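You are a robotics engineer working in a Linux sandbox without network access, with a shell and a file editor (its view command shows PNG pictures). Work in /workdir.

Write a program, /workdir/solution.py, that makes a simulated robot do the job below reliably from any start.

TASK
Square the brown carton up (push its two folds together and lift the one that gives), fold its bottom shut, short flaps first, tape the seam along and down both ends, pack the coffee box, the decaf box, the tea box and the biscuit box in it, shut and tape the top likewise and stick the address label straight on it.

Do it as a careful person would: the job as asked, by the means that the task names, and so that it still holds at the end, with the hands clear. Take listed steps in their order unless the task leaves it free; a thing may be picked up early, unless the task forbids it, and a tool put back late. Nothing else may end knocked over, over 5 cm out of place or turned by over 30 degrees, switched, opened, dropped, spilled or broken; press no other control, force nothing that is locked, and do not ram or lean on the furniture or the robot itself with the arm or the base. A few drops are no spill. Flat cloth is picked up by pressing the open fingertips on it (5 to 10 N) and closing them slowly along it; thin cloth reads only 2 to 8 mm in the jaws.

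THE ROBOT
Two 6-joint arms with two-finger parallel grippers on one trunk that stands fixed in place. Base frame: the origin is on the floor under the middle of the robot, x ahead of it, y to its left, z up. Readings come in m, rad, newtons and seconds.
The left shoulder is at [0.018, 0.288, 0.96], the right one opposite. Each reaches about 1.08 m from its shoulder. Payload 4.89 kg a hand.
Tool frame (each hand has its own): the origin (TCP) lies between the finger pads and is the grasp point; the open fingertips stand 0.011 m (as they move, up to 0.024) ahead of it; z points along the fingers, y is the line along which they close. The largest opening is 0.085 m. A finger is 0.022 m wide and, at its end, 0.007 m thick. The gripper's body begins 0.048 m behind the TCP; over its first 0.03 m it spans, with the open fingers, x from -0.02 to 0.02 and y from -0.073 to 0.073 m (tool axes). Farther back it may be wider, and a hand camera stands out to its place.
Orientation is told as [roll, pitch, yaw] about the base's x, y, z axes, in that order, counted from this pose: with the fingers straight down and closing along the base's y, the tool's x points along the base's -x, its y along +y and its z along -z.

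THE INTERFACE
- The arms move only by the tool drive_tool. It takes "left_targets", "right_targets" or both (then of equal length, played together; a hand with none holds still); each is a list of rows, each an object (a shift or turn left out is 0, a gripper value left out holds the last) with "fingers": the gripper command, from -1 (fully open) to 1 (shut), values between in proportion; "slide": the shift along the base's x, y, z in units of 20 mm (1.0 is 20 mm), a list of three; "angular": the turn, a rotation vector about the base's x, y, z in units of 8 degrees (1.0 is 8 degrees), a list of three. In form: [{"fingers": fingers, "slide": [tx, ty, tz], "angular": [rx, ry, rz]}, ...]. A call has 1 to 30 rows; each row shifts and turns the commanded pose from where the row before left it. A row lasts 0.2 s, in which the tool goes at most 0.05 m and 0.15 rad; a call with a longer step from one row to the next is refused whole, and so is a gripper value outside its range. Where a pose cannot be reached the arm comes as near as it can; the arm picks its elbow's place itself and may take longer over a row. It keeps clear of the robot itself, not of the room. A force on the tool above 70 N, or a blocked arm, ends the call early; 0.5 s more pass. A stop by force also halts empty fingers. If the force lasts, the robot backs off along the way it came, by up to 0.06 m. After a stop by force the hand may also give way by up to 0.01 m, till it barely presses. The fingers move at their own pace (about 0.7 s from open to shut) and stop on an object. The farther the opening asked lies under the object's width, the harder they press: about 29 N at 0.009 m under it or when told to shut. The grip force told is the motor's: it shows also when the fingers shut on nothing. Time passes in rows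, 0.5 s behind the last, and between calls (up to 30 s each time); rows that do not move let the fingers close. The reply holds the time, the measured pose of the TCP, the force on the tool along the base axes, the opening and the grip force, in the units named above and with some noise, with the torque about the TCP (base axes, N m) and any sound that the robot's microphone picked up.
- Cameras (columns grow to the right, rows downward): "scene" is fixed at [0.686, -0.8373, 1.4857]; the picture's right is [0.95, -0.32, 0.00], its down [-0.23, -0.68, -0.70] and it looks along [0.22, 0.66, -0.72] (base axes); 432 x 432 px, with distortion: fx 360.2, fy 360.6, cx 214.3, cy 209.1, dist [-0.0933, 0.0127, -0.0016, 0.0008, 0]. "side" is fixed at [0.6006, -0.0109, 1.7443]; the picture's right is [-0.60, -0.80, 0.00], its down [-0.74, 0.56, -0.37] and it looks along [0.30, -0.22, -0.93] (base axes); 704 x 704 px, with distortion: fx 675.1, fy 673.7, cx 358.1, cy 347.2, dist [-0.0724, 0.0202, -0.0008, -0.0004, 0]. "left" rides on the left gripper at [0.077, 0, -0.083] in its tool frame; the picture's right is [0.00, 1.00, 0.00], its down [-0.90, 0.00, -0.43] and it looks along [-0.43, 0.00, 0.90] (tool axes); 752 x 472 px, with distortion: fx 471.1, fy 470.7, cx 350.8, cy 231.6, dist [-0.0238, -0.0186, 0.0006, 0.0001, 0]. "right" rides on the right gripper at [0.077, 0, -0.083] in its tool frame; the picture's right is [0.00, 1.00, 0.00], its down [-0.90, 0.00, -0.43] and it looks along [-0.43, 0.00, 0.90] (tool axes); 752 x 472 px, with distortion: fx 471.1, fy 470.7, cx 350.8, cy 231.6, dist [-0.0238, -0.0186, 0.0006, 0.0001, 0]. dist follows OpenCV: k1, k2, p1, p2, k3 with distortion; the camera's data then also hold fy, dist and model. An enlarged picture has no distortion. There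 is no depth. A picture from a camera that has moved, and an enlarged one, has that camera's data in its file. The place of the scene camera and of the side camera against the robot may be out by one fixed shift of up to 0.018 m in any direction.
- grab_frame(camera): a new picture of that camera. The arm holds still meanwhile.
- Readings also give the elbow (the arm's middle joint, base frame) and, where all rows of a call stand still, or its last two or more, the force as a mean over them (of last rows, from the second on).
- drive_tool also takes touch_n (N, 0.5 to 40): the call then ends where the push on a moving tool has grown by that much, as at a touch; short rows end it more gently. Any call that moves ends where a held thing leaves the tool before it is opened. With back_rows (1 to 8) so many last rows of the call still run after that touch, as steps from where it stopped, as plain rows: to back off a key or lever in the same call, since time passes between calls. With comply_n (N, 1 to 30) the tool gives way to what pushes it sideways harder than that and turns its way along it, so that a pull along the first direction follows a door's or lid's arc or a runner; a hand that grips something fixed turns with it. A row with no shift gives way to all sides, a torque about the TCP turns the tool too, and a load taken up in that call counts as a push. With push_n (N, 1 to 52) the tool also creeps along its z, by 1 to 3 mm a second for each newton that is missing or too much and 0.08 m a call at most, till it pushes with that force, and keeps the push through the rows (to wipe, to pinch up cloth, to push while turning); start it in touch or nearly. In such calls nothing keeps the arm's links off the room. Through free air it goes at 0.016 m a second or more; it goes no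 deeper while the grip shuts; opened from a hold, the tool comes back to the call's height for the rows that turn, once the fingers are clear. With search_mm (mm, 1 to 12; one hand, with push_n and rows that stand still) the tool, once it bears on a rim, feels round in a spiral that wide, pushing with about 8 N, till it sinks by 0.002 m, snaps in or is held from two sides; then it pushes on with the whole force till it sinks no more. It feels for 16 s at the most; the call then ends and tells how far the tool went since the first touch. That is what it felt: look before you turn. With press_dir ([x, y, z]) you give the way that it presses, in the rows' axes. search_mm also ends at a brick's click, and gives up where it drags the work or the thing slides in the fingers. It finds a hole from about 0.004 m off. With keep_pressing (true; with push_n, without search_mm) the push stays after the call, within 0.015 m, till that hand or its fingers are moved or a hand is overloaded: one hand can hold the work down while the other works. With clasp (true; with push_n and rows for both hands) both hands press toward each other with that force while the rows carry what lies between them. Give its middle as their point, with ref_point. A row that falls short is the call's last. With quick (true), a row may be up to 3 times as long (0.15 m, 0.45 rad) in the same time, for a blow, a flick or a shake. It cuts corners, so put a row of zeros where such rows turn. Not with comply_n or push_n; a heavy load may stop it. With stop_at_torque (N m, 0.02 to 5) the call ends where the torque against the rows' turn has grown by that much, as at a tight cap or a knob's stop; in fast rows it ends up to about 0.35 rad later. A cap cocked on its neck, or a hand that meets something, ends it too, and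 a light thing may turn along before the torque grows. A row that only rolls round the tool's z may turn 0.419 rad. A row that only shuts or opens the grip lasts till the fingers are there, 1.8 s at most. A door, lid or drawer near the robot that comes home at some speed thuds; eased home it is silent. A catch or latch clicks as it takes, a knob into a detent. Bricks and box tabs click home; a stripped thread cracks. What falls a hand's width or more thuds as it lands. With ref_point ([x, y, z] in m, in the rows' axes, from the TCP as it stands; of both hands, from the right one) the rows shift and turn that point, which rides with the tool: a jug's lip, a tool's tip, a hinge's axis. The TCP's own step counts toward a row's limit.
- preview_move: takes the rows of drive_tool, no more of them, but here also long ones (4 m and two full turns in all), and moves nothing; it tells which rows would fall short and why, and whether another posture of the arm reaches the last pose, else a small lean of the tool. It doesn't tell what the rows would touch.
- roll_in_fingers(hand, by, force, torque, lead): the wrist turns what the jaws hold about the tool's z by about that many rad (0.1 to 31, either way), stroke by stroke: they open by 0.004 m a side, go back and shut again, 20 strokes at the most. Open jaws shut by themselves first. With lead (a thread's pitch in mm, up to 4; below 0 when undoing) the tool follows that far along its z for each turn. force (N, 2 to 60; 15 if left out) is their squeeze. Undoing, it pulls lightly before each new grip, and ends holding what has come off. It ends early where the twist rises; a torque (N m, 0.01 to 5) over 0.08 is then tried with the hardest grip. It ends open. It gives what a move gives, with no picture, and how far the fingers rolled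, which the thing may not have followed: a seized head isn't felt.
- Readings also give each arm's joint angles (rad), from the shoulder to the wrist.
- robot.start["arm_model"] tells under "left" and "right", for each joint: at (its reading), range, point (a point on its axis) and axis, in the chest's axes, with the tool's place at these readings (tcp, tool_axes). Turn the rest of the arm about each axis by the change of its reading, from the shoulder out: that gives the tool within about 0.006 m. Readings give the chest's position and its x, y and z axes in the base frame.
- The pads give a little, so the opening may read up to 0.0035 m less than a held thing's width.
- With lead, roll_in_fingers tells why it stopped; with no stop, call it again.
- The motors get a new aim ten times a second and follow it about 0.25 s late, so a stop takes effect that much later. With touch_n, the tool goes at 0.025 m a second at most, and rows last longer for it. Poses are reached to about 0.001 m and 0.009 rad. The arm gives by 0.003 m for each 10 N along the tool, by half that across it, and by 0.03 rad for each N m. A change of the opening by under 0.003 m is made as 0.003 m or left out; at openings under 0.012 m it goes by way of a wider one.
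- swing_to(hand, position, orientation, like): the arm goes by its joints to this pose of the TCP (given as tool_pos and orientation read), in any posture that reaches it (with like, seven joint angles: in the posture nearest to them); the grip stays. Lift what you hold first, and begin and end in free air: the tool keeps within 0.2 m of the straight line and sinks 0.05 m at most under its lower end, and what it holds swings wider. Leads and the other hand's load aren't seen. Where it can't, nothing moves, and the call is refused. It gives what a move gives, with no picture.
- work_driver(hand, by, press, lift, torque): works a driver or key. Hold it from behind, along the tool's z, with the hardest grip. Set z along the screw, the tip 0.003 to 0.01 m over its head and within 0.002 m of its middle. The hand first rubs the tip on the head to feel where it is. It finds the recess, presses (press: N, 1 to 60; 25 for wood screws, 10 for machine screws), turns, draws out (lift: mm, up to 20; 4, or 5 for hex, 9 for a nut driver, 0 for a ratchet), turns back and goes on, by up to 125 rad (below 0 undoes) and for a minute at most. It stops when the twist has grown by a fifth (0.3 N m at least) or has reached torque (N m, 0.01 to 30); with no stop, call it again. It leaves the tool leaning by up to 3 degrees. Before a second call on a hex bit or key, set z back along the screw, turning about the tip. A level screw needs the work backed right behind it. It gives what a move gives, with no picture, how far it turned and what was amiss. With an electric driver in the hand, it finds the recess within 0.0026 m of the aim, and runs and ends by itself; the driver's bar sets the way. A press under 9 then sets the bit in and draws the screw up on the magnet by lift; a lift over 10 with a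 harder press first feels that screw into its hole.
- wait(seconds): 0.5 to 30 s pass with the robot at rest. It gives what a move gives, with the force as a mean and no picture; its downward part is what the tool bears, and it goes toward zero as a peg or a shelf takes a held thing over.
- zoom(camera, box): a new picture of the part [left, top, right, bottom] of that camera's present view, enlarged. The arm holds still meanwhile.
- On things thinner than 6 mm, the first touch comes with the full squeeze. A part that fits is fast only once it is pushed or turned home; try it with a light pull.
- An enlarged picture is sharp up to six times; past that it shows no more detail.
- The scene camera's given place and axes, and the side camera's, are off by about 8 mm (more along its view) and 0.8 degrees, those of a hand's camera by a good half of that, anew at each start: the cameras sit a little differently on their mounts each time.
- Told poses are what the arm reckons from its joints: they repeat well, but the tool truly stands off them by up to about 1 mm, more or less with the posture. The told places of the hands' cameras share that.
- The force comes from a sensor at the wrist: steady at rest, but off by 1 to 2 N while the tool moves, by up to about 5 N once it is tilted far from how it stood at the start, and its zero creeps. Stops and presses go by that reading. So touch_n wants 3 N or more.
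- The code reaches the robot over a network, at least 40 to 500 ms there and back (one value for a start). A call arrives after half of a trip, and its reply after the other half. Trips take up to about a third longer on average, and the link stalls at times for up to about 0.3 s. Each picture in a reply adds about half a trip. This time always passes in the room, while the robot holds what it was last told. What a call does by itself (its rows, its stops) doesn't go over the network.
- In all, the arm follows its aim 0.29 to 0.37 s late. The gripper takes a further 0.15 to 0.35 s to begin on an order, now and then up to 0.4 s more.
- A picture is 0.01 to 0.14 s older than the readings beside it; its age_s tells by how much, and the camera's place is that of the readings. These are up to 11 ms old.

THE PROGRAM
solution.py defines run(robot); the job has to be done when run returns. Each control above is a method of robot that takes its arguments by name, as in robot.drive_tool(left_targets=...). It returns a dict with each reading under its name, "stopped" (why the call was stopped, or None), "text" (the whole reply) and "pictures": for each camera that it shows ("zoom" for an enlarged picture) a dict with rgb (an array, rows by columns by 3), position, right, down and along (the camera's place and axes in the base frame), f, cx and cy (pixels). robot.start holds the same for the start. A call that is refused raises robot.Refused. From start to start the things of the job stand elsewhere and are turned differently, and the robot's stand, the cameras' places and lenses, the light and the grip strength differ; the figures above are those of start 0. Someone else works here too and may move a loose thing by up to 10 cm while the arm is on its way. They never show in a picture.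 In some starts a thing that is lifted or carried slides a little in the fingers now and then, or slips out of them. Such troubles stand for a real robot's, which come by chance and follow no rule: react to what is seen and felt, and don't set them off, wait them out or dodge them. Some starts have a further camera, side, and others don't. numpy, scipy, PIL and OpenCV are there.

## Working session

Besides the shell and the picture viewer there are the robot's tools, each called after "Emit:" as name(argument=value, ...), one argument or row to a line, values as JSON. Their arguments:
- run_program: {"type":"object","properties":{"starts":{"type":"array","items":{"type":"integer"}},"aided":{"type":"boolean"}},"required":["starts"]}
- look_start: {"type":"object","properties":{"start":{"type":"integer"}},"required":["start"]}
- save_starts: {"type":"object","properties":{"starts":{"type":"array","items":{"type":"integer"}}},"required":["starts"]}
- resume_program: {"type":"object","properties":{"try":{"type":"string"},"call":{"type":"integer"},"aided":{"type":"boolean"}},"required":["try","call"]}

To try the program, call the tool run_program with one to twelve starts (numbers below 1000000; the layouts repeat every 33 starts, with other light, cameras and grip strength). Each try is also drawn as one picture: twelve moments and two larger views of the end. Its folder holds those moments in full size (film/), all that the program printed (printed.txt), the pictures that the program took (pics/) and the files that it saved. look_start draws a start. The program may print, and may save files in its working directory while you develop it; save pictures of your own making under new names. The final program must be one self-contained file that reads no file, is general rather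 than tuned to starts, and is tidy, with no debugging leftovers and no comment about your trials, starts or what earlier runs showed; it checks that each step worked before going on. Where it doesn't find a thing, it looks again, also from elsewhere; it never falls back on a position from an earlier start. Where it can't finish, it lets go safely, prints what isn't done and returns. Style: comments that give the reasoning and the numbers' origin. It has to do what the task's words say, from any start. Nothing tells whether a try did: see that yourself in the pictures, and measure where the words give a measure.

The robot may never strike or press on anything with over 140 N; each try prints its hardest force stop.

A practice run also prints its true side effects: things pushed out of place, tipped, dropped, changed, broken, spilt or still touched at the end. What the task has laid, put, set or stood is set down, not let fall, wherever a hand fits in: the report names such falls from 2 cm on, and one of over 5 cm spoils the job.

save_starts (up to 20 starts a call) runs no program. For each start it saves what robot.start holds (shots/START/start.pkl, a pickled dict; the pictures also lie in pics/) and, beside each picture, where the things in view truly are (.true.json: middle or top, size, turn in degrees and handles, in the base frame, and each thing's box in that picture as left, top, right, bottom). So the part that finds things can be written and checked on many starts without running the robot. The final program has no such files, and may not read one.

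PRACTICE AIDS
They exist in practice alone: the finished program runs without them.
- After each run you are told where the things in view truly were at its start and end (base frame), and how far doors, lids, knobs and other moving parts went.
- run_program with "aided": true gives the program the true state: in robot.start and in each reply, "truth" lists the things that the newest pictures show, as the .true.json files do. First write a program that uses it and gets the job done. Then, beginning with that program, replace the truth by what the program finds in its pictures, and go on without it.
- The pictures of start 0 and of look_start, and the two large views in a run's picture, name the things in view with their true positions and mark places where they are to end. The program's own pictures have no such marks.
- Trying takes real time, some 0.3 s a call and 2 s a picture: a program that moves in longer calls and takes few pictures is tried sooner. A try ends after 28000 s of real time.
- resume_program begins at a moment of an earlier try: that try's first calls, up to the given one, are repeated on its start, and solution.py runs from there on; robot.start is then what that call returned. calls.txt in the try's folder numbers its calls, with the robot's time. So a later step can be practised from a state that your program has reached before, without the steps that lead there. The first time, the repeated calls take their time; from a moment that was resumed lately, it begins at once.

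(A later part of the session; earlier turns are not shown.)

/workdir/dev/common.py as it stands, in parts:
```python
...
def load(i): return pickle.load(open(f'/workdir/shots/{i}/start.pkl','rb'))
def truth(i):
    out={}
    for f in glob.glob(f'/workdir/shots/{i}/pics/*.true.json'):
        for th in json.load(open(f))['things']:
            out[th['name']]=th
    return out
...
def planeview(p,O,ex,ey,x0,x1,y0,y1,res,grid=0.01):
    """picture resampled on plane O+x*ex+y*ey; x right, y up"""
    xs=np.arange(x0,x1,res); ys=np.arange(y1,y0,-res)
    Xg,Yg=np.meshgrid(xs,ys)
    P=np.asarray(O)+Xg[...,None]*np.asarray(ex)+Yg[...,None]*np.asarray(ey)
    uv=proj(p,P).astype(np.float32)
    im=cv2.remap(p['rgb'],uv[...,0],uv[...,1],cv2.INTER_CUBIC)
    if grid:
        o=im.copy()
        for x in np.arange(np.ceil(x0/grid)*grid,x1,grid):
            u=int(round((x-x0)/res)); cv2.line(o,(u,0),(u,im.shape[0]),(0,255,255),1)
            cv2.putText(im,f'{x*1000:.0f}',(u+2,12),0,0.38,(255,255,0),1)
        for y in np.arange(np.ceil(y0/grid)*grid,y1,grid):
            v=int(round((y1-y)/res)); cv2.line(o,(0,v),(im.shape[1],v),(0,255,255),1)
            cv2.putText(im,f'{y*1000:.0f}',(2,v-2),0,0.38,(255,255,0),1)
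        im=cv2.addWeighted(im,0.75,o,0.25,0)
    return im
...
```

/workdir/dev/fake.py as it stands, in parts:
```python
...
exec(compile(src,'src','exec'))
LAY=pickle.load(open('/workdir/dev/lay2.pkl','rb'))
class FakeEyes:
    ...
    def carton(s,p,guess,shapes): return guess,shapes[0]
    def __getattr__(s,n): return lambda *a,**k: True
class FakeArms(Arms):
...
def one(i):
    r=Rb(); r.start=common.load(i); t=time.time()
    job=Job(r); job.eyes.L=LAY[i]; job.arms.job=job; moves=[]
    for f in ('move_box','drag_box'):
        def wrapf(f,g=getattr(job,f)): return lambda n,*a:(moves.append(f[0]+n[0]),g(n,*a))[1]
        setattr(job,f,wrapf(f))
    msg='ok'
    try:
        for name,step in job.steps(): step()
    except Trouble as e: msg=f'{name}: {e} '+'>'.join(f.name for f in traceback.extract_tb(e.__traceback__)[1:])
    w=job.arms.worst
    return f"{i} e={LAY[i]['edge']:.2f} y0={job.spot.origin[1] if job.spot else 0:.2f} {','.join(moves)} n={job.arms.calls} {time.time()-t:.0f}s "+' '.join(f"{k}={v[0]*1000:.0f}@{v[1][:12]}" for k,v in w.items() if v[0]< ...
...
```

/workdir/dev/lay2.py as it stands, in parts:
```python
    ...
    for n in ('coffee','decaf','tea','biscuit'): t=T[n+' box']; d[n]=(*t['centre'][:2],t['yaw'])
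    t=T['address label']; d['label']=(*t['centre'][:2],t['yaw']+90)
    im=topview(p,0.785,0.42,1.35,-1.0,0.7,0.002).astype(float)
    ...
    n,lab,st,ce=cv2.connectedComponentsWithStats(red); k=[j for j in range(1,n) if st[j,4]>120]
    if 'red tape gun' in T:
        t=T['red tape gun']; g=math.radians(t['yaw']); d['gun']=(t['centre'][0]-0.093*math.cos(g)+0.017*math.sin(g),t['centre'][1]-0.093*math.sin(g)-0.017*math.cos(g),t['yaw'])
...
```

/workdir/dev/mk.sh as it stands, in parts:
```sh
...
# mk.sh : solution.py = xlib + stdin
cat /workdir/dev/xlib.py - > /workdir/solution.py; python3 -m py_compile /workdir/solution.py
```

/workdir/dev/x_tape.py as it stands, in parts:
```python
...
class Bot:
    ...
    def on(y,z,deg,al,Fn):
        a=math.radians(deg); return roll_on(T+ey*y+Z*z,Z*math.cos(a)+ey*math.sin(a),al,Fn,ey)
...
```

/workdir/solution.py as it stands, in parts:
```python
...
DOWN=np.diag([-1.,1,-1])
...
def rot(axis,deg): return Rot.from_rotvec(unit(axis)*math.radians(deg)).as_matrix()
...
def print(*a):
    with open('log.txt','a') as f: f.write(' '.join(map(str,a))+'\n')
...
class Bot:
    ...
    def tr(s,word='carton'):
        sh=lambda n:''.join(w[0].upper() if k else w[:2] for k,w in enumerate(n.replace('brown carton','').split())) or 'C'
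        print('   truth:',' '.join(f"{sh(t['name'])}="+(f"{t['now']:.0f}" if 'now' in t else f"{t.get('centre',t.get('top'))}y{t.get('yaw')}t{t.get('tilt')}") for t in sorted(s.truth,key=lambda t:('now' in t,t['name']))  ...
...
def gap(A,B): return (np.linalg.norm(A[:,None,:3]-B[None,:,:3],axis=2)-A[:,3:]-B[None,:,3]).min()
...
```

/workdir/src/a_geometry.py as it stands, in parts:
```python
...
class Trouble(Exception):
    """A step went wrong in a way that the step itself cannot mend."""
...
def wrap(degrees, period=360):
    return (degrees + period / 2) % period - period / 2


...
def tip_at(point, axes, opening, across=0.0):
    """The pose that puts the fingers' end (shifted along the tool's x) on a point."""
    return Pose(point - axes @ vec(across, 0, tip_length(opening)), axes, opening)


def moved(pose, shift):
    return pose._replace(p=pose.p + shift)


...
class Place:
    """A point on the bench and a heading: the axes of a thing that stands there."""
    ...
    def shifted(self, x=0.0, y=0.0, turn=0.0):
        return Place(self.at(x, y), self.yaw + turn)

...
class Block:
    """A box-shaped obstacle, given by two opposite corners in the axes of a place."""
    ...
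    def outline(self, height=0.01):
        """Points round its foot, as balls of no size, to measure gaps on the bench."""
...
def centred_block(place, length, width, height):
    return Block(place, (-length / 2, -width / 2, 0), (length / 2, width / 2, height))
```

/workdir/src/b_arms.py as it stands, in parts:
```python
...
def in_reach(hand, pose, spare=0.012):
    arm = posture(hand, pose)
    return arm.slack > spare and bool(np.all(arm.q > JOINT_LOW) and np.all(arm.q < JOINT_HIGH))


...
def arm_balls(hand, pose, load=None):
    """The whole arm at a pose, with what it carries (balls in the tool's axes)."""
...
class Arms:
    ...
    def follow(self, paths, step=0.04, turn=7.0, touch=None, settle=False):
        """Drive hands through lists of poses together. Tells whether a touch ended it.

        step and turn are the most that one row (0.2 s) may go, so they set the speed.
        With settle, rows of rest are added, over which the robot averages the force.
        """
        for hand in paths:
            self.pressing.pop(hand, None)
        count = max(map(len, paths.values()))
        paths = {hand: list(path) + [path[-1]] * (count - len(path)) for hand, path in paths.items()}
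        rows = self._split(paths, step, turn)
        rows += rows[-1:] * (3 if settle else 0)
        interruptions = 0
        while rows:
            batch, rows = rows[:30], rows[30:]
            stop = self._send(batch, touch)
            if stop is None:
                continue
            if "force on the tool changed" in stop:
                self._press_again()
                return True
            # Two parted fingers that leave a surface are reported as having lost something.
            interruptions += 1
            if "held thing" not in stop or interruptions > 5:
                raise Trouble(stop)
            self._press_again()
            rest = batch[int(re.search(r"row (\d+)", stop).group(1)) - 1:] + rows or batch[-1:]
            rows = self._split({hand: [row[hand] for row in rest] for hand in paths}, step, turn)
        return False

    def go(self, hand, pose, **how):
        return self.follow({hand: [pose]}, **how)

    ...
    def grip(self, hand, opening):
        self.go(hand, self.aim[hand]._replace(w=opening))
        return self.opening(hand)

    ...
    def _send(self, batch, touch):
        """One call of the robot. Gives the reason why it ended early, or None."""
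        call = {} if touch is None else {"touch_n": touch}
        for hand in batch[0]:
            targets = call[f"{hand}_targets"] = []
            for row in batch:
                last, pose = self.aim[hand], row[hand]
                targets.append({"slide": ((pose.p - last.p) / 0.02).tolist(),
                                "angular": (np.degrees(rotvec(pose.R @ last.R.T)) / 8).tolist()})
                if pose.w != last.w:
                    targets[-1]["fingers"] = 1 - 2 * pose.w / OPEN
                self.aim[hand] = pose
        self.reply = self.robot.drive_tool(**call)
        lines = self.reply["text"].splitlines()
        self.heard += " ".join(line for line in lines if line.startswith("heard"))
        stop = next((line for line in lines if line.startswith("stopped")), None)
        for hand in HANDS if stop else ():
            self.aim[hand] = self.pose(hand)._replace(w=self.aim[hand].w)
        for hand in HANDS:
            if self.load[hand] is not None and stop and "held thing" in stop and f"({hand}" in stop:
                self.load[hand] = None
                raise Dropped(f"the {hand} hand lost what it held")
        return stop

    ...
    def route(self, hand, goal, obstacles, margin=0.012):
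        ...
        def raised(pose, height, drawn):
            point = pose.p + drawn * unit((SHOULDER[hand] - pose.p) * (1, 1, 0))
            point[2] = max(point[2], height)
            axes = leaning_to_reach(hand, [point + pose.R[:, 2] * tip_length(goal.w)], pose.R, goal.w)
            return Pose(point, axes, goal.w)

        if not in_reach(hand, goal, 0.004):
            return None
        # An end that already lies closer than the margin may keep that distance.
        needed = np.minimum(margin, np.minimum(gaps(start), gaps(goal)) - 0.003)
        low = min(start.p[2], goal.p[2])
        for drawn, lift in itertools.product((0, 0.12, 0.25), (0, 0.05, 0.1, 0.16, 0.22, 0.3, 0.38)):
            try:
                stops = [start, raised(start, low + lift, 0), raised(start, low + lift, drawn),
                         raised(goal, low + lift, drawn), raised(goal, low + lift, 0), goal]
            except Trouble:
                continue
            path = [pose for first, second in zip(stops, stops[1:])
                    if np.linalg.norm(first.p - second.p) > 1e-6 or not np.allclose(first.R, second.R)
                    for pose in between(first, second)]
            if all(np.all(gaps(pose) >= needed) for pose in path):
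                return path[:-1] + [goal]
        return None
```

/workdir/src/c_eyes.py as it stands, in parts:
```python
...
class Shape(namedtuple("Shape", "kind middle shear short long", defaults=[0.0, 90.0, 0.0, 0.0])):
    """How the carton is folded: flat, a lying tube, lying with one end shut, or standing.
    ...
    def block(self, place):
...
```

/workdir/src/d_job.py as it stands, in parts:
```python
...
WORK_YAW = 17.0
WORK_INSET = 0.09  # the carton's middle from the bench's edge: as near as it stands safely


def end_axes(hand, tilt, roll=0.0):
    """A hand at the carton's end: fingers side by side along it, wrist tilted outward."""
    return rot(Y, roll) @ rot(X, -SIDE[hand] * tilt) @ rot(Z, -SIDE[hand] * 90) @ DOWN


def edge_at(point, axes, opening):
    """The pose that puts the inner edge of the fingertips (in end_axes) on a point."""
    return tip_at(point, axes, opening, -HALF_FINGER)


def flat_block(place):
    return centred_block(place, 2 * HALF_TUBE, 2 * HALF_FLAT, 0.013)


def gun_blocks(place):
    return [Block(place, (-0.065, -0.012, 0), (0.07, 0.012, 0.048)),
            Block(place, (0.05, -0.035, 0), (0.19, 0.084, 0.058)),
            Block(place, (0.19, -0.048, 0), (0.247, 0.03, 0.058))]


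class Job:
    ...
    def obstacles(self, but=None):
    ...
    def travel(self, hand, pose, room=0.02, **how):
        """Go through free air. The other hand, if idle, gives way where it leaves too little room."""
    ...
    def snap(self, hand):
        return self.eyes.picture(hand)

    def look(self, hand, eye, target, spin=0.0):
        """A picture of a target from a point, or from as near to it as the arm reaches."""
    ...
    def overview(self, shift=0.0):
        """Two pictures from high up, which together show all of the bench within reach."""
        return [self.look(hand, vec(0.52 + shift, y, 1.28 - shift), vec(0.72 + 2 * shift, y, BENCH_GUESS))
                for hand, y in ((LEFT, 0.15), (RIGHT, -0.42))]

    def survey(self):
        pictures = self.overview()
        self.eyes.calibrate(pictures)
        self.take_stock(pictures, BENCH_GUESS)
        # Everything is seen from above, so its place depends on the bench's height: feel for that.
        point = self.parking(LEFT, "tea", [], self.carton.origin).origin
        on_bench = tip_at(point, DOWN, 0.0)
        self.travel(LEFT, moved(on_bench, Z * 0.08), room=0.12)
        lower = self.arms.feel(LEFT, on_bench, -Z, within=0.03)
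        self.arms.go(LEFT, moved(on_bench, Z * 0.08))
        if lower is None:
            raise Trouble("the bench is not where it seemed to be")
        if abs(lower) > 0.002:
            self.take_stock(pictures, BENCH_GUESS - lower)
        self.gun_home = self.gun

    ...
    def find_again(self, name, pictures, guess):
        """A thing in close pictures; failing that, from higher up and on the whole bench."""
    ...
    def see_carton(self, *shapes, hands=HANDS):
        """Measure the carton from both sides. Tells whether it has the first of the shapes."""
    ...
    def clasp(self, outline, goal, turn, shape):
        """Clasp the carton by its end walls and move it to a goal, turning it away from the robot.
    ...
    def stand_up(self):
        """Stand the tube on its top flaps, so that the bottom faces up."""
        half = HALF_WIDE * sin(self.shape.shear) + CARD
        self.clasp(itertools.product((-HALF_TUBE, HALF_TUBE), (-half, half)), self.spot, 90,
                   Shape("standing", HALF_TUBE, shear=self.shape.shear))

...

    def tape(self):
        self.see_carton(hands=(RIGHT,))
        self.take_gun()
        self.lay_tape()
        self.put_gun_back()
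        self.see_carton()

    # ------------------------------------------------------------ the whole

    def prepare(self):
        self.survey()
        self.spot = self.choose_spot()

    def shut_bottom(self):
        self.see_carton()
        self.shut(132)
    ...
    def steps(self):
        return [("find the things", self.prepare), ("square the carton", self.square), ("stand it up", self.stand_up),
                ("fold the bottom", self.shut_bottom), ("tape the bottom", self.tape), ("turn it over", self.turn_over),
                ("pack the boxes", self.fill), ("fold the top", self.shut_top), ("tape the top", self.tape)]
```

View /workdir/m.png

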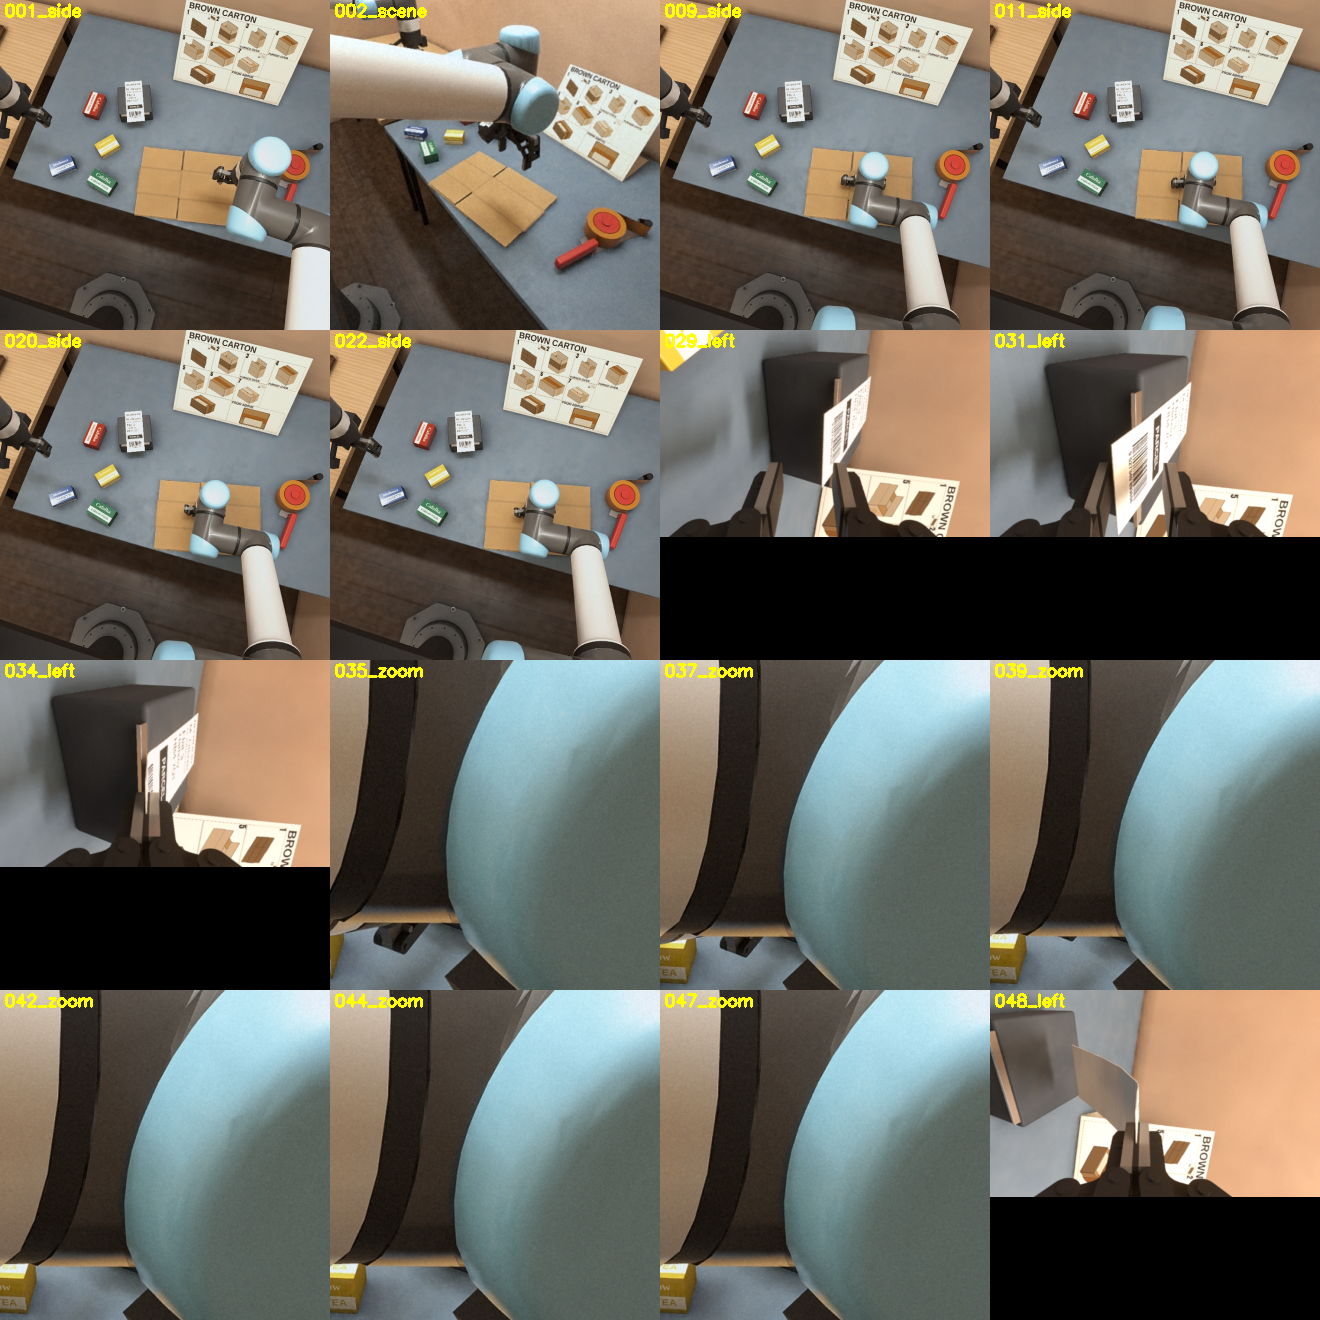

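```bash
cd /workdir; python3 - <<'E'
s=open('src/b_arms.py').read()
s=s.replace('''        for drawn, lift in itertools.product((0, 0.12, 0.25), (0, 0.05, 0.1, 0.16, 0.22, 0.3, 0.38)):
            try:
                stops = [start, raised(start, low + lift, 0), raised(start, low + lift, drawn),
                         raised(goal, low + lift, drawn), raised(goal, low + lift, 0), goal]''','''        for drawn, lift in itertools.product(((0, 0), (0.12, 0), (0, 0.12), (0.12, 0.12), (0.25, 0.25)),
                                             (0, 0.05, 0.1, 0.16, 0.22, 0.3, 0.38)):
            try:
                stops = [start, raised(start, low + lift, 0), raised(start, low + lift, drawn[0]),
                         raised(goal, low + lift, drawn[1]), raised(goal, low + lift, 0), goal]''')
open('src/b_arms.py','w').write(s)
s=open('src/d_job.py').read()
i=s.index('    # ------------------------------------------------------------ the whole')
s=s[:i]+'''    # ------------------------------------------------------------ the label

    def label_grasp(self):
        """A hand and its pose that pinch the label's overhang from the front, or None."""
        for pitch, hand in itertools.product((25, 32, 39), HANDS):
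            axes = pinch_axes(hand, pitch)
            pose = self.label.pose(tip_at(vec(PINCHED - LABEL_LONG / 2, 0, LABEL_HEIGHT), axes, 0.0))._replace(w=0.03)
            before = moved(pose, -self.label.axes[:, 0] * 0.04)
            if in_reach(hand, pose) and in_reach(hand, moved(pose, Z * 0.1)) and all(
                    block.gap(arm_balls(hand, each)) > 0.01 for each in (pose, before) for block in self.obstacles(but="feeder")):
                return hand, pose
        return None

    def slide_aside(self):
        """Move the shut carton along the bench's edge until it no longer stands before the label."""
        start = self.carton
        for shift in sorted(np.arange(-0.24, 0.3, 0.02), key=abs):
            self.carton = goal = Place(start.origin + Y * shift, start.yaw)
            fingers = centred_block(goal, 0.16, 0.4, 0.1).outline()
            if (self.label_grasp() and min(block.gap(fingers) for block in gun_blocks(self.gun)) > 0
                    and all(in_reach(hand, goal.pose(edge_at(vec(0, SIDE[hand] * HALF_LONG, 0.08), end_axes(hand, 33, -30), 0.0)))
                            for hand in HANDS)):
                self.carton = start
                return self.clasp([(0, -HALF_SHUT)], goal, 0, self.shape)
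        raise Trouble("the label cannot be reached")

    def take_label(self):
        arms = self.arms
        for _ in range(5):
            before = self.label
            hand = LEFT if before.origin[1] > -0.05 else RIGHT
            self.label = self.find_again("label", [self.look(hand, before.at(-0.17, 0, 0.3), before.at(z=LABEL_HEIGHT))], before)
            if self.label_grasp() is None:
                self.slide_aside()
                self.see_carton()
                continue
            hand, pose = self.label_grasp()
            ahead = self.label.axes[:, 0]
            self.travel(hand, moved(pose, Z * 0.03 - ahead * 0.04), room=0.1)
            arms.follow({hand: [moved(pose, -ahead * 0.04), pose]}, step=0.008)
            arms.grip(hand, 0.0)
            arms.follow({hand: [moved(pose._replace(w=0.0), Z * up - ahead * back) for up, back in ((0.03, 0.005), (0.13, 0.02))]},
                        step=0.008)
            return hand
        raise Trouble("the label could not be picked up")

    def stick_label(self):
        """Hang the label's free end on the near flap, lay the rest down behind it and rub it on."""
        arms, top = self.arms, 2 * HALF_SHUT
        self.see_carton()
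        hand = self.take_label()
        other, side, middle = OTHER[hand], SIDE[hand], -HALF_WIDE / 2
        free = LABEL_LONG - PINCHED

        def holding(y, z, pitch, opening=0.0):
            return self.carton.pose(tip_at(vec(middle, side * y, top + z), rot(Z, -side * 90) @ pinch_axes(hand, pitch), opening))

        def rubbing(y, z):
            return self.carton.pose(tip_at(vec(middle, side * y, top + z), rot(X, side * 12) @ rot(Y, -8) @ rot(Z, side * 90) @ DOWN, 0.024))

        self.travel(hand, holding(0.045, 0.13, 5), room=0.15, step=0.02)
        self.snap(hand)
        arms.go(hand, holding(0.045, 0.06, 5), step=0.005)
        self.snap(hand)

'''+s[i:]
s=s.replace('''def flat_block(place):''','''def pinch_axes(hand, pitch):
    """A hand that points along x, pitched down, with one finger above the other and its camera outward."""
    return rot(Y, pitch - 90) @ rot(Z, -SIDE[hand] * 90) @ DOWN


def flat_block(place):''')
s=s.replace('''def end_axes(''','''def end_axes(''').replace('''WORK_INSET = 0.09  # the carton's middle from the bench's edge: as near as it stands safely
''','''WORK_INSET = 0.09  # the carton's middle from the bench's edge: as near as it stands safely
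PINCHED = 0.02     # how much of the label's 30 mm overhang goes between the fingers
''')
s=s.replace('''("tape the top", self.tape)]''','''("tape the top", self.tape),
                ("stick the label on", self.stick_label)]''')
open('src/d_job.py','w').write(s)
E
cat > dev/hook.py <<'E'


# ================================================================ DEVELOPMENT HOOK
import pickle, base64, traceback, time as _time
np.set_printoptions(precision=3, suppress=True, linewidth=200)
def log(*a):
    with open('log.txt', 'a') as f: f.write(' '.join(map(str, a)) + '\n')
def _mm(v): return '[' + ' '.join(f'{x*1000:.0f}' for x in v) + ']'
def _pl(p): return 'None' if p is None else f'({p.origin[0]:.3f} {p.origin[1]:.3f} {p.yaw:.1f})'
Place.__repr__ = _pl
class Spy:
    def __init__(s, r, n0):
        s.r, s.n, s.start, s.Refused, s.job, s.truths = r, n0, r.start, r.Refused, None, {}
        s.truth = {t['name']: t for t in r.start.get('truth', [])}
    def __getattr__(s, name):
        def call(**kw):
            out = getattr(s.r, name)(**kw); s.n += 1
            st = [f for f in traceback.extract_stack()[:-1] if f.name not in ('run', '_send', 'follow', 'go', 'shift', 'call', '<module>', 'snap', 'picture', 'dev_steps', '<listcomp>') and f.filename == __file__]
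            where = '>'.join(f.name[:10] for f in st[-3:]) + (f':{st[-1].lineno}' if st else '')
            if out.get('pictures'):
                s.truth = {t['name']: t for t in out.get('truth', [])}
                s.truths[s.n] = dict(truth=s.truth, where=where, job=state(s.job), cam=kw.get('camera'))
                pickle.dump(s.truths, open('truths.pkl', 'wb'))
                log(f'[{s.n}] PIC {kw.get("camera")} {where}')
            elif name == 'drive_tool':
                o = f'[{s.n}] t{out["t"]:.0f} {where}'
                for h in HANDS:
                    if f'{h}_targets' in kw or h in s.job.arms.pressing:
                        p = np.array(out[f'{h}_tool_pos'])
                        o += f' {h[0].upper()}{_mm(p)}e{_mm(p - s.job.arms.aim[h].p)}F[' + ' '.join(f'{x:.0f}' for x in out[f'{h}_wrist_force']) + f']w{out[h + "_gripper_width"]*1000:.1f}'
                extra = [l[:75].replace('the force on the tool changed by as much as was asked', 'TOUCH') for l in out['text'].split('\n') if not l.startswith(('t:', 'left_', 'right_', 'chest', 'stops so far', 'truth'))]
                extra = ['TOUCH' if 'force on the tool changed' in l else l for l in extra]
                log(o + (' >> ' + '; '.join(extra) if extra else ''))
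            return out
        return call
def state(job):
    return pickle.dumps(dict(job={k: v for k, v in vars(job).items() if k not in ('arms', 'eyes')}, arms={k: v for k, v in vars(job.arms).items() if k not in ('robot', 'reply')},
                             eyes={k: v for k, v in vars(job.eyes).items() if k not in ('robot',)}))
def angles(T):
    return ' '.join(''.join(w[0] if w != 'back' else 'k' for w in n.split()[2:]) + f"={t['now']:.0f}" for n, t in sorted(T.items()) if 'now' in t)
def true_place(name, T):
    if name == 'flat':
        c = T.get('brown carton')
        return c and Place((*c['centre'][:2], 0.74), c['yaw'] + 90).shifted(y=-0.075)
    if name == 'gun':
        c = T.get('red tape gun')
        return c and Place((*c['centre'][:2], 0.74), c['yaw']).shifted(-0.093, -0.017)
    c = T.get('address label' if name == 'label' else name + ' box')
    return c and Place((*c['centre'][:2], 0.74), c['yaw'] + (90 if name == 'label' else 0))
def true_carton(T, guess):
    c = T.get('brown carton')
    if not c: return None
    a = [t['now'] if 'back' not in n else 180 - t['now'] for n, t in T.items() if n.endswith('wall') and 'now' in t]
    a = a[0] if a else 90
    yaw = guess.yaw + wrap(c['yaw'] + 90 - guess.yaw, 180)
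    P = Place((*c['centre'][:2], 0.74), yaw); z = c['centre'][2] - 0.74
    if z < 0.01:
        if a < 15: return P.shifted(y=-0.075), Shape('flat')
        return P.shifted(y=-0.075 * cos(a)), Shape('tube', shear=a)
    if z > 0.14: return P.shifted(y=-0.075 * cos(a)), Shape('lying')
    up = z > 0.09
    fl = lambda *ws: [t['now'] for n, t in T.items() if n.endswith(('bottom' if up else 'top') + ' flap') and n.split()[2] in ws] or [0]
    return P.shifted((1 if up else -1) * (0.075 * sin(a) + 0.0017), -0.075 * cos(a)), Shape('standing', HALF_TUBE if up else HALF_SHUT, a, np.mean(fl('left', 'right')), np.mean(fl('front', 'back')))
class TruthEyes:
    def __init__(s, robot): s.robot = robot
    def picture(s, hand):
        r = s.robot.grab_frame(camera=hand); return dict(r['pictures'][hand], truth=dict(s.robot.truth))
    def calibrate(s, p): pass
    def _T(s, pics): return {k: v for p in pics for k, v in p['truth'].items()}
    def bench(s, pics, h):
        c = true_place('flat', s._T(pics)); L = min(LAYOUTS.values(), key=lambda L: np.hypot(*(c.origin[:2] - L['flat'][:2])) + abs(c.yaw - L['flat'][2]) / 300)
        return Block(Place((L['edge'], 0, 0.74), 0), (0, L['right'], -0.04), (0.8, L['left'], 0))
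    def find(s, name, pics, guess=None):
        p = true_place(name, s._T(pics)); log('   find', name, p); return p
    def carton(s, pics, guess, shapes):
        T = s._T(pics); r = true_carton(T, guess); log('   carton guess', guess, '->', r and (r[0], r[1][0], np.round(r[1][1:], 3)), angles(T)); return r
def dev_steps(job, spy, first, last):
    for k, (name, step) in list(enumerate(job.steps()))[first:last + 1]:
        log(f'=== step {k} {name} at call {spy.n}'); open(f'state_{k}.pkl', 'wb').write(state(job))
        step()
    log(f'=== step {last + 1} END at call {spy.n}'); open(f'state_{last + 1}.pkl', 'wb').write(state(job))
def run(robot):
    global Eyes
    if DEV['truth']: Eyes = TruthEyes
    spy = Spy(robot, DEV['call']); spy.job = job = Job(spy)
    if DEV['state']:
        st = pickle.loads(base64.b64decode(DEV['state']))
        vars(job).update(st['job']); vars(job.arms).update(st['arms']); vars(job.eyes).update(st['eyes'])
    try:
        if 'experiment' in globals(): experiment(job, spy)
        else: dev_steps(job, spy, DEV['first'], DEV['last'])
    except Exception:
        log(traceback.format_exc()[-900:])
E
cat > dev/build.py <<'E'
"""build.py final | dev [--eyes] [--from RUN STEP] [--last K] [--exp file]"""
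import sys,glob,re,base64,pickle,py_compile
a=sys.argv[1:]
src=''.join(open(f).read() for f in sorted(glob.glob('/workdir/src/[a-z]_*.py')))
if a[0]=='dev':
    D=dict(truth='--eyes' not in a,call=0,state='',first=0,last=int(a[a.index('--last')+1]) if '--last' in a else 99)
    if '--from' in a:
        r,k=a[a.index('--from')+1:][:2]; d=glob.glob(f'/workdir/runs/{r}*')[0]
        D['call']=int(re.search(rf'=== step {k} .* at call (\d+)',open(d+'/log.txt').read()).group(1)); D['first']=int(k)
        D['state']=base64.b64encode(open(f'{d}/state_{k}.pkl','rb').read()).decode()
        print('resume',d,'call',D['call'])
    L=pickle.load(open('/workdir/dev/lay2.pkl','rb')); L={i:dict(edge=float(l['edge']),left=float(l['left']),right=float(l['right']),flat=[float(x) for x in l['flat']]) for i,l in L.items()}
    src+=open('/workdir/dev/hook.py').read()+f'\nDEV={D!r}\nLAYOUTS={L!r}\n'
    if '--exp' in a: src+=open(a[a.index('--exp')+1]).read()
open('/workdir/solution.py','w').write(src); py_compile.compile('/workdir/solution.py',doraise=True)
E
sed -i 's/return lambda \*a,\*\*k: True/return lambda *a,**k: True/' dev/fake.py
sed -i "s/for f in ('move_box','drag_box'):/for f in ('move_box','drag_box','slide_aside'):/; s/return lambda n,\*a:(moves.append(f\[0\]+n\[0\]),g(n,\*a))\[1\]/return lambda *a:(moves.append(f[0]+(a[0][0] if a else '')),g(*a))[1]/" dev/fake.py
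time timeout 570 python3 dev/fake.py 2>&1 | sed 's/hand-fixed=-7@grip//' | cut -c1-230
```

```text
0 e=0.64 y0=-0.12 mc,mt,mb,s n=298 14s arms=-5@fold_long_fl  | ok
1 e=0.48 y0=-0.15 mt n=270 10s arms=-4@fold_long_fl  | ok
2 e=0.58 y0=-0.19 mb n=265 11s arms=-9@fold_long_fl  | ok
3 e=0.49 y0=-0.18 mt n=267 9s arms=-7@fold_long_fl  | ok
4 e=0.60 y0=-0.16 mc,md,mb n=289 11s arms=-8@fold_long_fl  | ok
5 e=0.53 y0=-0.08 md,mt n=270 12s arms=3@fold_long_fl  | ok
6 e=0.63 y0=-0.13 mc,md,dd,md n=283 10s arms=-6@fold_long_fl  | ok
7 e=0.58 y0=-0.18 mc,md,dd,md,mt,s n=301 14s arms=-9@fold_long_fl  | ok
8 e=0.60 y0=-0.17 mt n=268 12s arms=-8@fold_long_fl  | ok
9 e=0.59 y0=-0.16 mc n=267 11s arms=-7@fold_long_fl  | ok
10 e=0.54 y0=-0.19  n=258 11s arms=-9@fold_long_fl  | ok
11 e=0.58 y0=-0.18 mc,mb,s n=284 14s arms=-9@fold_long_fl  | ok
12 e=0.60 y0=-0.07 mc n=269 11s arms=1@fold_long_fl arm-obst=-4@bring_flat  | ok
13 e=0.64 y0=-0.13 mc,mt n=278 13s arms=-6@fold_long_fl  | ok
14 e=0.58 y0=-0.18 mc,mt n=277 11s arms=-9@fold_long_fl  | ok
15 e=0.60 y0=-0.17 mc,mb,db n=272 9s arms=-8@fold_long_fl  | ok
16 e=0.53 y0=-0.20  n=253 10s arms=-10@fold_long_fl  | ok
17 e=0.64 y0=-0.13 mc n=266 11s arms=-6@fold_long_fl  | ok
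18 e=0.53 y0=-0.14 mc,mt,mb n=285 11s arms=-4@fold_long_fl arm-obst=-44@bring_flat  | ok
19 e=0.64 y0=-0.13 mc n=267 12s arms=-6@fold_long_fl  | ok
20 e=0.59 y0=-0.12 mc n=267 12s arms=-4@fold_long_fl  | ok
21 e=0.64 y0=-0.12 mc,md,mt n=289 12s arms=-5@fold_long_fl  | ok
22 e=0.56 y0=-0.08 mt n=270 11s arms=1@fold_long_fl  | ok
23 e=0.58 y0=-0.18 mc,mt n=277 14s arms=-9@fold_long_fl  | ok
24 e=0.51 y0=-0.20 mt n=265 11s arms=-9@fold_long_fl  | ok
25 e=0.58 y0=-0.18 mc,mc,mc,mc,mc n=176 8s arms=-9@fold_long_fl  | pack the boxes: the coffee box cannot be taken upright fill>pack
26 e=0.49 y0=-0.20 mc,md,mb n=296 14s arms=-9@fold_long_fl  | ok
27 e=0.53 y0=-0.12 mc n=266 13s arms=-2@fold_long_fl  | ok
28 e=0.60 y0=-0.14 md n=265 11s arms=-6@fold_long_fl  | ok
29 e=0.69 y0=-0.06 mc,md,mt,mb,s n=309 17s arms=-1@fold_long_fl  | ok
30 e=0.53 y0=-0.19 mc n=268 10s arms=-9@fold_long_fl  | ok
31 e=0.55 y0=-0.12 mc,md,mt n=285 12s arms=-3@fold_long_fl  | ok
32 e=0.64 y0=-0.13 mb,md,mt,mc n=299 15s arms=-6@fold_long_fl  | ok
real	3m16.929s
user	6m20.912s
sys	0m0.547s
```

```bash
cd /workdir
python3 dev/build.py dev
```

```text
(no output)
```

Emit:
run_program(
  starts=[10],
  aided=true,
)

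```text
start 10: the program ran to its end; ended at 0 s after 0 calls; force stops 0; side effects: none; picture: runs/037_start10/film.png
truly, at the start (base frame, m): brown carton middle [0.668, -0.135, 0.742], turned -81.0 degrees; coffee box middle [0.874, 0.213, 0.761], turned 178.0 degrees; brown carton inside top [0.623, -0.142, 0.818], turned -81.0 degrees; decaf box middle [0.603, 0.089, 0.761], turned -105.0 degrees; tea box middle [0.734, 0.113, 0.76], turned -42.0 degrees; biscuit box middle [0.618, 0.244, 0.759], turned -51.0 degrees; address label middle [0.91, 0.062, 0.815], turned -69.0 degrees; brown carton back wall middle [0.691, -0.284, 0.751], turned to 178.0 degrees (shut 90.0, open 0.0); brown carton right wall middle [0.696, -0.318, 0.744], turned to 2.0 degrees (shut 90.0, open 0.0); brown carton back bottom flap middle [0.603, -0.297, 0.751], turned to 0.0 degrees (shut 90.0, open 0.0); brown carton right bottom flap middle [0.612, -0.331, 0.744], turned to -0.0 degrees (shut 90.0, open 0.0); brown carton back top flap middle [0.778, -0.27, 0.751], turned to 0.0 degrees (shut 90.0, open 0.0); brown carton front bottom flap middle [0.58, -0.149, 0.742], turned to 0.0 degrees (shut 90.0, open 0.0); brown carton left wall middle [0.662, -0.101, 0.748], turned to 2.0 degrees (shut 90.0, open 0.0); brown carton front top flap middle [0.755, -0.122, 0.742], turned to 0.0 degrees (shut 90.0, open 0.0); brown carton left bottom flap middle [0.578, -0.114, 0.748], turned to 0.0 degrees (shut 90.0, open 0.0)
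truly, at the end (base frame, m): brown carton middle [0.668, -0.135, 0.742], turned -81.0 degrees; coffee box middle [0.874, 0.213, 0.761], turned 178.0 degrees; brown carton inside top [0.623, -0.142, 0.818], turned -81.0 degrees; decaf box middle [0.603, 0.089, 0.761], turned -105.0 degrees; tea box middle [0.734, 0.113, 0.76], turned -42.0 degrees; biscuit box middle [0.618, 0.244, 0.759], turned -51.0 degrees; address label middle [0.91, 0.062, 0.815], turned -69.0 degrees; brown carton back wall middle [0.691, -0.284, 0.751], turned to 178.0 degrees (shut 90.0, open 0.0); brown carton right wall middle [0.696, -0.318, 0.744], turned to 2.0 degrees (shut 90.0, open 0.0); brown carton back bottom flap middle [0.603, -0.297, 0.751], turned to 0.0 degrees (shut 90.0, open 0.0); brown carton right bottom flap middle [0.612, -0.331, 0.744], turned to -0.0 degrees (shut 90.0, open 0.0); brown carton back top flap middle [0.778, -0.27, 0.751], turned to 0.0 degrees (shut 90.0, open 0.0); brown carton front bottom flap middle [0.58, -0.149, 0.742], turned to 0.0 degrees (shut 90.0, open 0.0); brown carton left wall middle [0.662, -0.101, 0.748], turned to 2.0 degrees (shut 90.0, open 0.0); brown carton front top flap middle [0.755, -0.122, 0.742], turned to 0.0 degrees (shut 90.0, open 0.0); brown carton left bottom flap middle [0.578, -0.114, 0.748], turned to 0.0 degrees (shut 90.0, open 0.0)
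truly, parts that move: brown carton back wall turns from 90 (shut) to 0 (open) degrees: 178 at the start, 178 to 178 on the way, 178 at the end; brown carton right wall turns from 90 (shut) to 0 (open) degrees: 2 at the start, 2 to 2 on the way, 2 at the end; brown carton back bottom flap turns from 90 (shut) to 0 (open) degrees: 0 at the start, 0 to 0 on the way, 0 at the end; brown carton right bottom flap turns from 90 (shut) to 0 (open) degrees: -0 at the start, -0 to -0 on the way, -0 at the end; brown carton back top flap turns from 90 (shut) to 0 (open) degrees: 0 at the start, 0 to 0 on the way, 0 at the end; brown carton front bottom flap turns from 90 (shut) to 0 (open) degrees: 0 at the start, 0 to 0 on the way, 0 at the end; brown carton left wall turns from 90 (shut) to 0 (open) degrees: 2 at the start, 2 to 2 on the way, 2 at the end; brown carton front top flap turns from 90 (shut) to 0 (open) degrees: 0 at the start, 0 to 0 on the way, 0 at the end
```

```bash
cd /workdir; dev/l 30
```

```text
/workdir/runs/037_start10/
=== step 0 find the things at call 0
_steps
    log(f'=== step {k} {name} at call {spy.n}'); open(f'state_{k}.pkl', 'wb').write(state(job))
                                                                                    ~~~~~^^^^^
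  File "solution.py", line 1252, in state
    return pickle.dumps(dict(job={k: v for k, v in vars(job).items() if k not in ('arms', 'eyes')}, arms={k: v for k, v in vars(job.arms).items() if k not in ('robot', 'reply')},
           ~~~~~~~~~~~~^^^^^^^^^^^^^^^^^^^^^^^^^^^^^^^^^^^^^^^^^^^^^^^^^^^^^^^^^^^^^^^^^^^^^^^^^^^^^^^^^^^^^^^^^^^^^^^^^^^^^^^^^^^^^^^^^^^^^^^^^^^^^^^^^^^^^^^^^^^^^^^^^^^^^^^^^^^
                             eyes={k: v for k, v in vars(job.eyes).items() if k not in ('robot',)}))
                             ^^^^^^^^^^^^^^^^^^^^^^^^^^^^^^^^^^^^^^^^^^^^^^^^^^^^^^^^^^^^^^^^^^^^^^^
_pickle.PicklingError: Can't pickle <class '<run_path>.Pose'>: import of module '<run_path>' failed
```

```bash
cd /workdir; python3 - <<'E'
s=open('dev/hook.py').read()
s=s.replace("Place.__repr__ = _pl\n","""Place.__repr__ = _pl
import sys as _sys, types as _types
_m = _sys.modules['sol'] = _types.ModuleType('sol')
for _c in [v for v in list(globals().values()) if isinstance(v, type) and v.__module__ == __name__]:
    _c.__module__ = 'sol'; setattr(_m, _c.__name__, _c)
""").replace("f.filename == __file__","f.filename.endswith('solution.py')")
open('dev/hook.py','w').write(s)
E
cat > dev/mock.py <<'E'
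"""Runs solution.py against a dumb stand-in, to catch slips of the pen before a real try."""
import sys,os,runpy,numpy as np; sys.path.insert(0,'/workdir/dev')
from common import *
from scipy.spatial.transform import Rotation as R
class Mock:
    class Refused(Exception): pass
    def __init__(s,i):
        s.start=load(i); s.T=list(truth(i).values()); s.start['truth']=s.T; s.s={k:v for k,v in s.start.items() if k not in('pictures','truth')}; s.s['text']=''; s.n=0
    def grab_frame(s,camera): return dict(s.s,pictures={camera:s.start['pictures'][camera]},truth=s.T)
    def drive_tool(s,touch_n=None,**k):
        s.n+=1
        if s.n>int(os.environ.get('N',60)): raise RuntimeError('enough')
        for h in ('left','right'):
            rows=k.get(h+'_targets',[]); assert len(rows)<=30
            for r in rows[:max(1,len(rows)*3//4)] if touch_n==4 else rows:
                assert np.linalg.norm(r['slide'])*0.02<=0.05 and np.radians(np.linalg.norm(r['angular'])*8)<=0.15,r
                s.s[h+'_tool_pos']=list(np.array(s.s[h+'_tool_pos'])+np.array(r['slide'])*0.02)
                s.s[h+'_orientation']=list((R.from_rotvec(np.radians(r['angular'])*8)*R.from_euler('xyz',s.s[h+'_orientation'])).as_euler('xyz'))
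                if 'fingers' in r: assert -1<=r['fingers']<=1; s.s[h+'_gripper_width']=(1-r['fingers'])/2*0.085
        return dict(s.s,text='stopped in row 3 (left hand): the force on the tool changed' if touch_n==4 else '',stopped=None)
os.makedirs('/tmp/mk',exist_ok=True); os.chdir('/tmp/mk'); os.system('rm -f /tmp/mk/*')
runpy.run_path('/workdir/solution.py')['run'](Mock(int(sys.argv[1]) if sys.argv[1:] else 10))
os.system('tail -%s log.txt | cut -c1-200'%os.environ.get('T',8))
E
python3 dev/build.py dev; T=25 N=25 python3 dev/mock.py
```

```text
[12] PIC right take_stock>overview>look:592
   find flat (0.680 -0.209 9.0)
   find gun None
   find label (0.910 0.062 21.0)
   find coffee (0.874 0.213 178.0)
   find decaf (0.603 0.089 -105.0)
   find tea (0.734 0.113 -42.0)
   find biscuit (0.618 0.244 -51.0)
Traceback (most recent call last):
  File "/workdir/solution.py", line 1310, in run
    else: dev_steps(job, spy, DEV['first'], DEV['last'])
          ~~~~~~~~~^^^^^^^^^^^^^^^^^^^^^^^^^^^^^^^^^^^^^
  File "/workdir/solution.py", line 1299, in dev_steps
    step()
    ~~~~^^
  File "/workdir/solution.py", line 1196, in prepare
    self.survey()
    ~~~~~~~~~~~^^
  File "/workdir/solution.py", line 604, in survey
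    self.take_stock(pictures, BENCH_GUESS)
    ~~~~~~~~~~~~~~~^^^^^^^^^^^^^^^^^^^^^^^
  File "/workdir/solution.py", line 626, in take_stock
    raise Trouble("not found: " + ", ".join(name for name in things if not things[name]))
sol.Trouble: not found: gun
```

```bash
cd /workdir; python3 - <<'E'
import sys; sys.path.insert(0,'dev')
from common import *
print([i for i in range(33) if 'red tape gun' in truth(i)])
print([truth(i)['red tape gun'] for i in range(33) if 'red tape gun' in truth(i)][:2])
E
grep -n "G0\|GUN\|gun" runs/034_start10/solution.py | tail -12 | cut -c1-220; grep -n "gun" runs/024*/solution.py | tail -5 | cut -c1-200;  sed -n '/^def run/,$p' runs/024*/solution.py | tail -8 | cut -c1-220
```

```text
[3, 4, 7, 18, 19, 23, 27, 31]
[{'name': 'red tape gun', 'centre': [0.696, -0.558, 0.769], 'size': [0.307, 0.125, 0.058], 'yaw': 3.0, 'tilt': 0, 'foot_top_z': [0.74, 0.798], 'handles': [[0.603, -0.58, 0.769]]}, {'name': 'red tape gun', 'centre': [0.797, -0.607, 0.769], 'size': [0.307, 0.125, 0.058], 'yaw': -2.0, 'tilt': 0, 'foot_top_z': [0.74, 0.798], 'handles': [[0.703, -0.621, 0.769]]}]
121:def gun(C,al,tcp=V(0.0383,0,0.0035),d=Y):
167:GUNB=np.vstack([caps(V(-0.055,0,0),V(0.06,0,0),0.017)]+[V(0.131+0.034*math.cos(a),0.024+0.034*math.sin(a),0,0.03)[None] for a in np.arange(8)*math.pi/4]+[caps(V(0.19,-0.015,z),V(0.228,-0.035,z),0.014) for z in (-0.01
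169:def balls(h,p,R,w=0,flip=False,gunned=False):
173:    if gunned: out.append(place(GUNB-V(0.04,0,0.0035,0),p,R@np.diag([-1.,1,-1])))
176:def gun(C,al,tcp=V(0.0406,0,0.0035),d=Y):
183:def gun(C,al,tcp=V(0.0406,0,0.0035),d=Y):
189:    p,R=gun(P+n*0.012,al,d=d); ax=unit(P+n*0.012-p); perp=n-ax*(n@ax)
199:    g=lambda y,z,a: gun(T+ey*y+Z*z,a,d=ey)
226:    b.go(right=(PG+Z*0.03,RG)); b.go(right=(PG-Z*0.01,RG),touch_n=3,step=0.004); b.grip(right=0.06); b.by(right=Z*0.2); b.pic('side'); b.tr('gun')
116:def gun(C,al,tcp=V(0.0383,0,0.0035),d=Y):
153:    p,R=gun(S-ey*0.26+Z*0.10,40,d=ey); print(ik(R_,p,R,True))
156:    b.go(right=gun(C-ey*0.03,50,d=ey)); look(); b.pic('scene')
157:    b.go(right=gun(C+ey*0.015,50,d=ey),touch_n=4,step=0.004); look(); b.pic('left'); b.pic('scene')
    b.go(left=hold(0.0),right=(PG,),step=0.01); look()
    b.go(left=hold(-0.005),step=0.003); look()
    b.grip(right=0); b.by(right=Z*0.03,step=0.01); b.go(right=(V(0.62,-0.55,1.15),DOWN))
    p,R=gun(S-ey*0.26+Z*0.10,40,d=ey); print(ik(R_,p,R,True))
    swing(b,R_,p,R,True); b.pic('side'); b.pic('scene')
    C=S-ey*0.1255
    b.go(right=gun(C-ey*0.03,50,d=ey)); look(); b.pic('scene')
    b.go(right=gun(C+ey*0.015,50,d=ey),touch_n=4,step=0.004); look(); b.pic('left'); b.pic('scene')
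```

```bash
cd /workdir; python3 - <<'E'
s=open('src/d_job.py').read()
s=s.replace('''        pictures = self.overview()
        self.eyes.calibrate(pictures)
''','''        # Views of the same things with the hand turned far both ways show how its camera really sits.
        pictures = [self.look(hand, vec(x, SIDE[hand] * y, 1.16), vec(0.85, 0, BENCH_GUESS), SIDE[hand] * spin)
                    for hand in HANDS for x, y, spin in ((0.64, 0.34, -65), (0.56, -0.06, 50))]
        pictures += self.overview()
        self.eyes.calibrate(pictures)
''')
open('src/d_job.py','w').write(s)
E
python3 dev/fake.py 4 10 | cut -c1-200; python3 dev/build.py dev;  T=12 N=40 python3 dev/mock.py 4
```

```text
4 e=0.60 y0=-0.16 mc,md,mb n=295 12s arms=-8@fold_long_fl hand-fixed=-7@grip | ok
10 e=0.54 y0=-0.19  n=264 11s arms=-9@fold_long_fl hand-fixed=-7@grip | ok
  File "/workdir/solution.py", line 310, in follow
    stop = self._send(batch, touch)
  File "/workdir/solution.py", line 390, in _send
    self.reply = self.robot.drive_tool(**call)
                 ~~~~~~~~~~~~~~~~~~~~~^^^^^^^^
  File "/workdir/solution.py", line 1239, in call
    out = getattr(s.r, name)(**kw); s.n += 1
  File "/workdir/dev/mock.py", line 12, in drive_tool
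    if s.n>int(os.environ.get('N',60)): raise RuntimeError('enough')
                                        ^^^^^^^^^^^^^^^^^^^^^^^^^^^^
RuntimeError: enough
```

Emit:
run_program(
  starts=[4],
  aided=true,
)

```text
start 4: the program ran to its end; ended at 496 s after 209 calls; force stops 0; side effects: none; picture: runs/038_start4/film.png
truly, at the start (base frame, m): brown carton middle [0.76, -0.219, 0.742], turned -75.0 degrees; coffee box middle [0.688, -0.051, 0.761], turned -176.0 degrees; brown carton inside top [0.716, -0.231, 0.818], turned -75.0 degrees; decaf box middle [0.692, 0.048, 0.761], turned -159.0 degrees; tea box middle [0.833, 0.017, 0.76], turned 64.0 degrees; biscuit box middle [0.955, 0.156, 0.759], turned -136.0 degrees; address label middle [0.987, -0.008, 0.815], turned -80.0 degrees; brown carton back bottom flap middle [0.713, -0.387, 0.751], turned to 0.0 degrees (shut 90.0, open 0.0); brown carton front bottom flap middle [0.674, -0.242, 0.742], turned to 0.0 degrees (shut 90.0, open 0.0); brown carton left bottom flap middle [0.668, -0.208, 0.748], turned to 0.0 degrees (shut 90.0, open 0.0); brown carton back wall middle [0.799, -0.364, 0.751], turned to 178.0 degrees (shut 90.0, open 0.0); brown carton left wall middle [0.75, -0.185, 0.748], turned to 2.0 degrees (shut 90.0, open 0.0); brown carton back top flap middle [0.885, -0.34, 0.751], turned to 0.0 degrees (shut 90.0, open 0.0); brown carton front top flap middle [0.845, -0.196, 0.742], turned to 0.0 degrees (shut 90.0, open 0.0); brown carton left top flap middle [0.832, -0.163, 0.748], turned to 0.0 degrees (shut 90.0, open 0.0); red tape gun middle [0.797, -0.607, 0.769], turned -2.0 degrees
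truly, at the end (base frame, m): brown carton middle [0.382, 0.039, 0.002], turned -135.0 degrees; coffee box middle [0.689, 0.15, 0.761], turned -9.0 degrees; brown carton inside top [0.35, 0.071, 0.078], turned -135.0 degrees; decaf box middle [0.686, 0.151, 0.803], turned -13.0 degrees; tea box middle [0.833, 0.017, 0.76], turned 64.0 degrees; biscuit box middle [0.955, 0.156, 0.759], turned -136.0 degrees; address label middle [0.987, -0.008, 0.815], turned -80.0 degrees
truly, parts that move: brown carton back bottom flap turns from 90 (shut) to 0 (open) degrees: 0 at the start, -0.4 to 90.4 on the way, 90.4 at the end; brown carton front bottom flap turns from 90 (shut) to 0 (open) degrees: 0 at the start, -0.1 to 90.3 on the way, 74.5 at the end; brown carton left bottom flap turns from 90 (shut) to 0 (open) degrees: 0 at the start, 0 to 129.9 on the way, 90 at the end; brown carton back wall turns from 90 (shut) to 0 (open) degrees: 178 at the start, 64.7 to 178 on the way, 92.6 at the end; brown carton left wall turns from 90 (shut) to 0 (open) degrees: 2 at the start, 2 to 115.3 on the way, 87.4 at the end; brown carton back top flap turns from 90 (shut) to 0 (open) degrees: 0 at the start, -1.6 to 2.2 on the way, -0.8 at the end; brown carton front top flap turns from 90 (shut) to 0 (open) degrees: 0 at the start, 0 to 1.6 on the way, -0 at the end; brown carton left top flap turns from 90 (shut) to 0 (open) degrees: 0 at the start, 0 to 0 on the way, 0 at the end
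```

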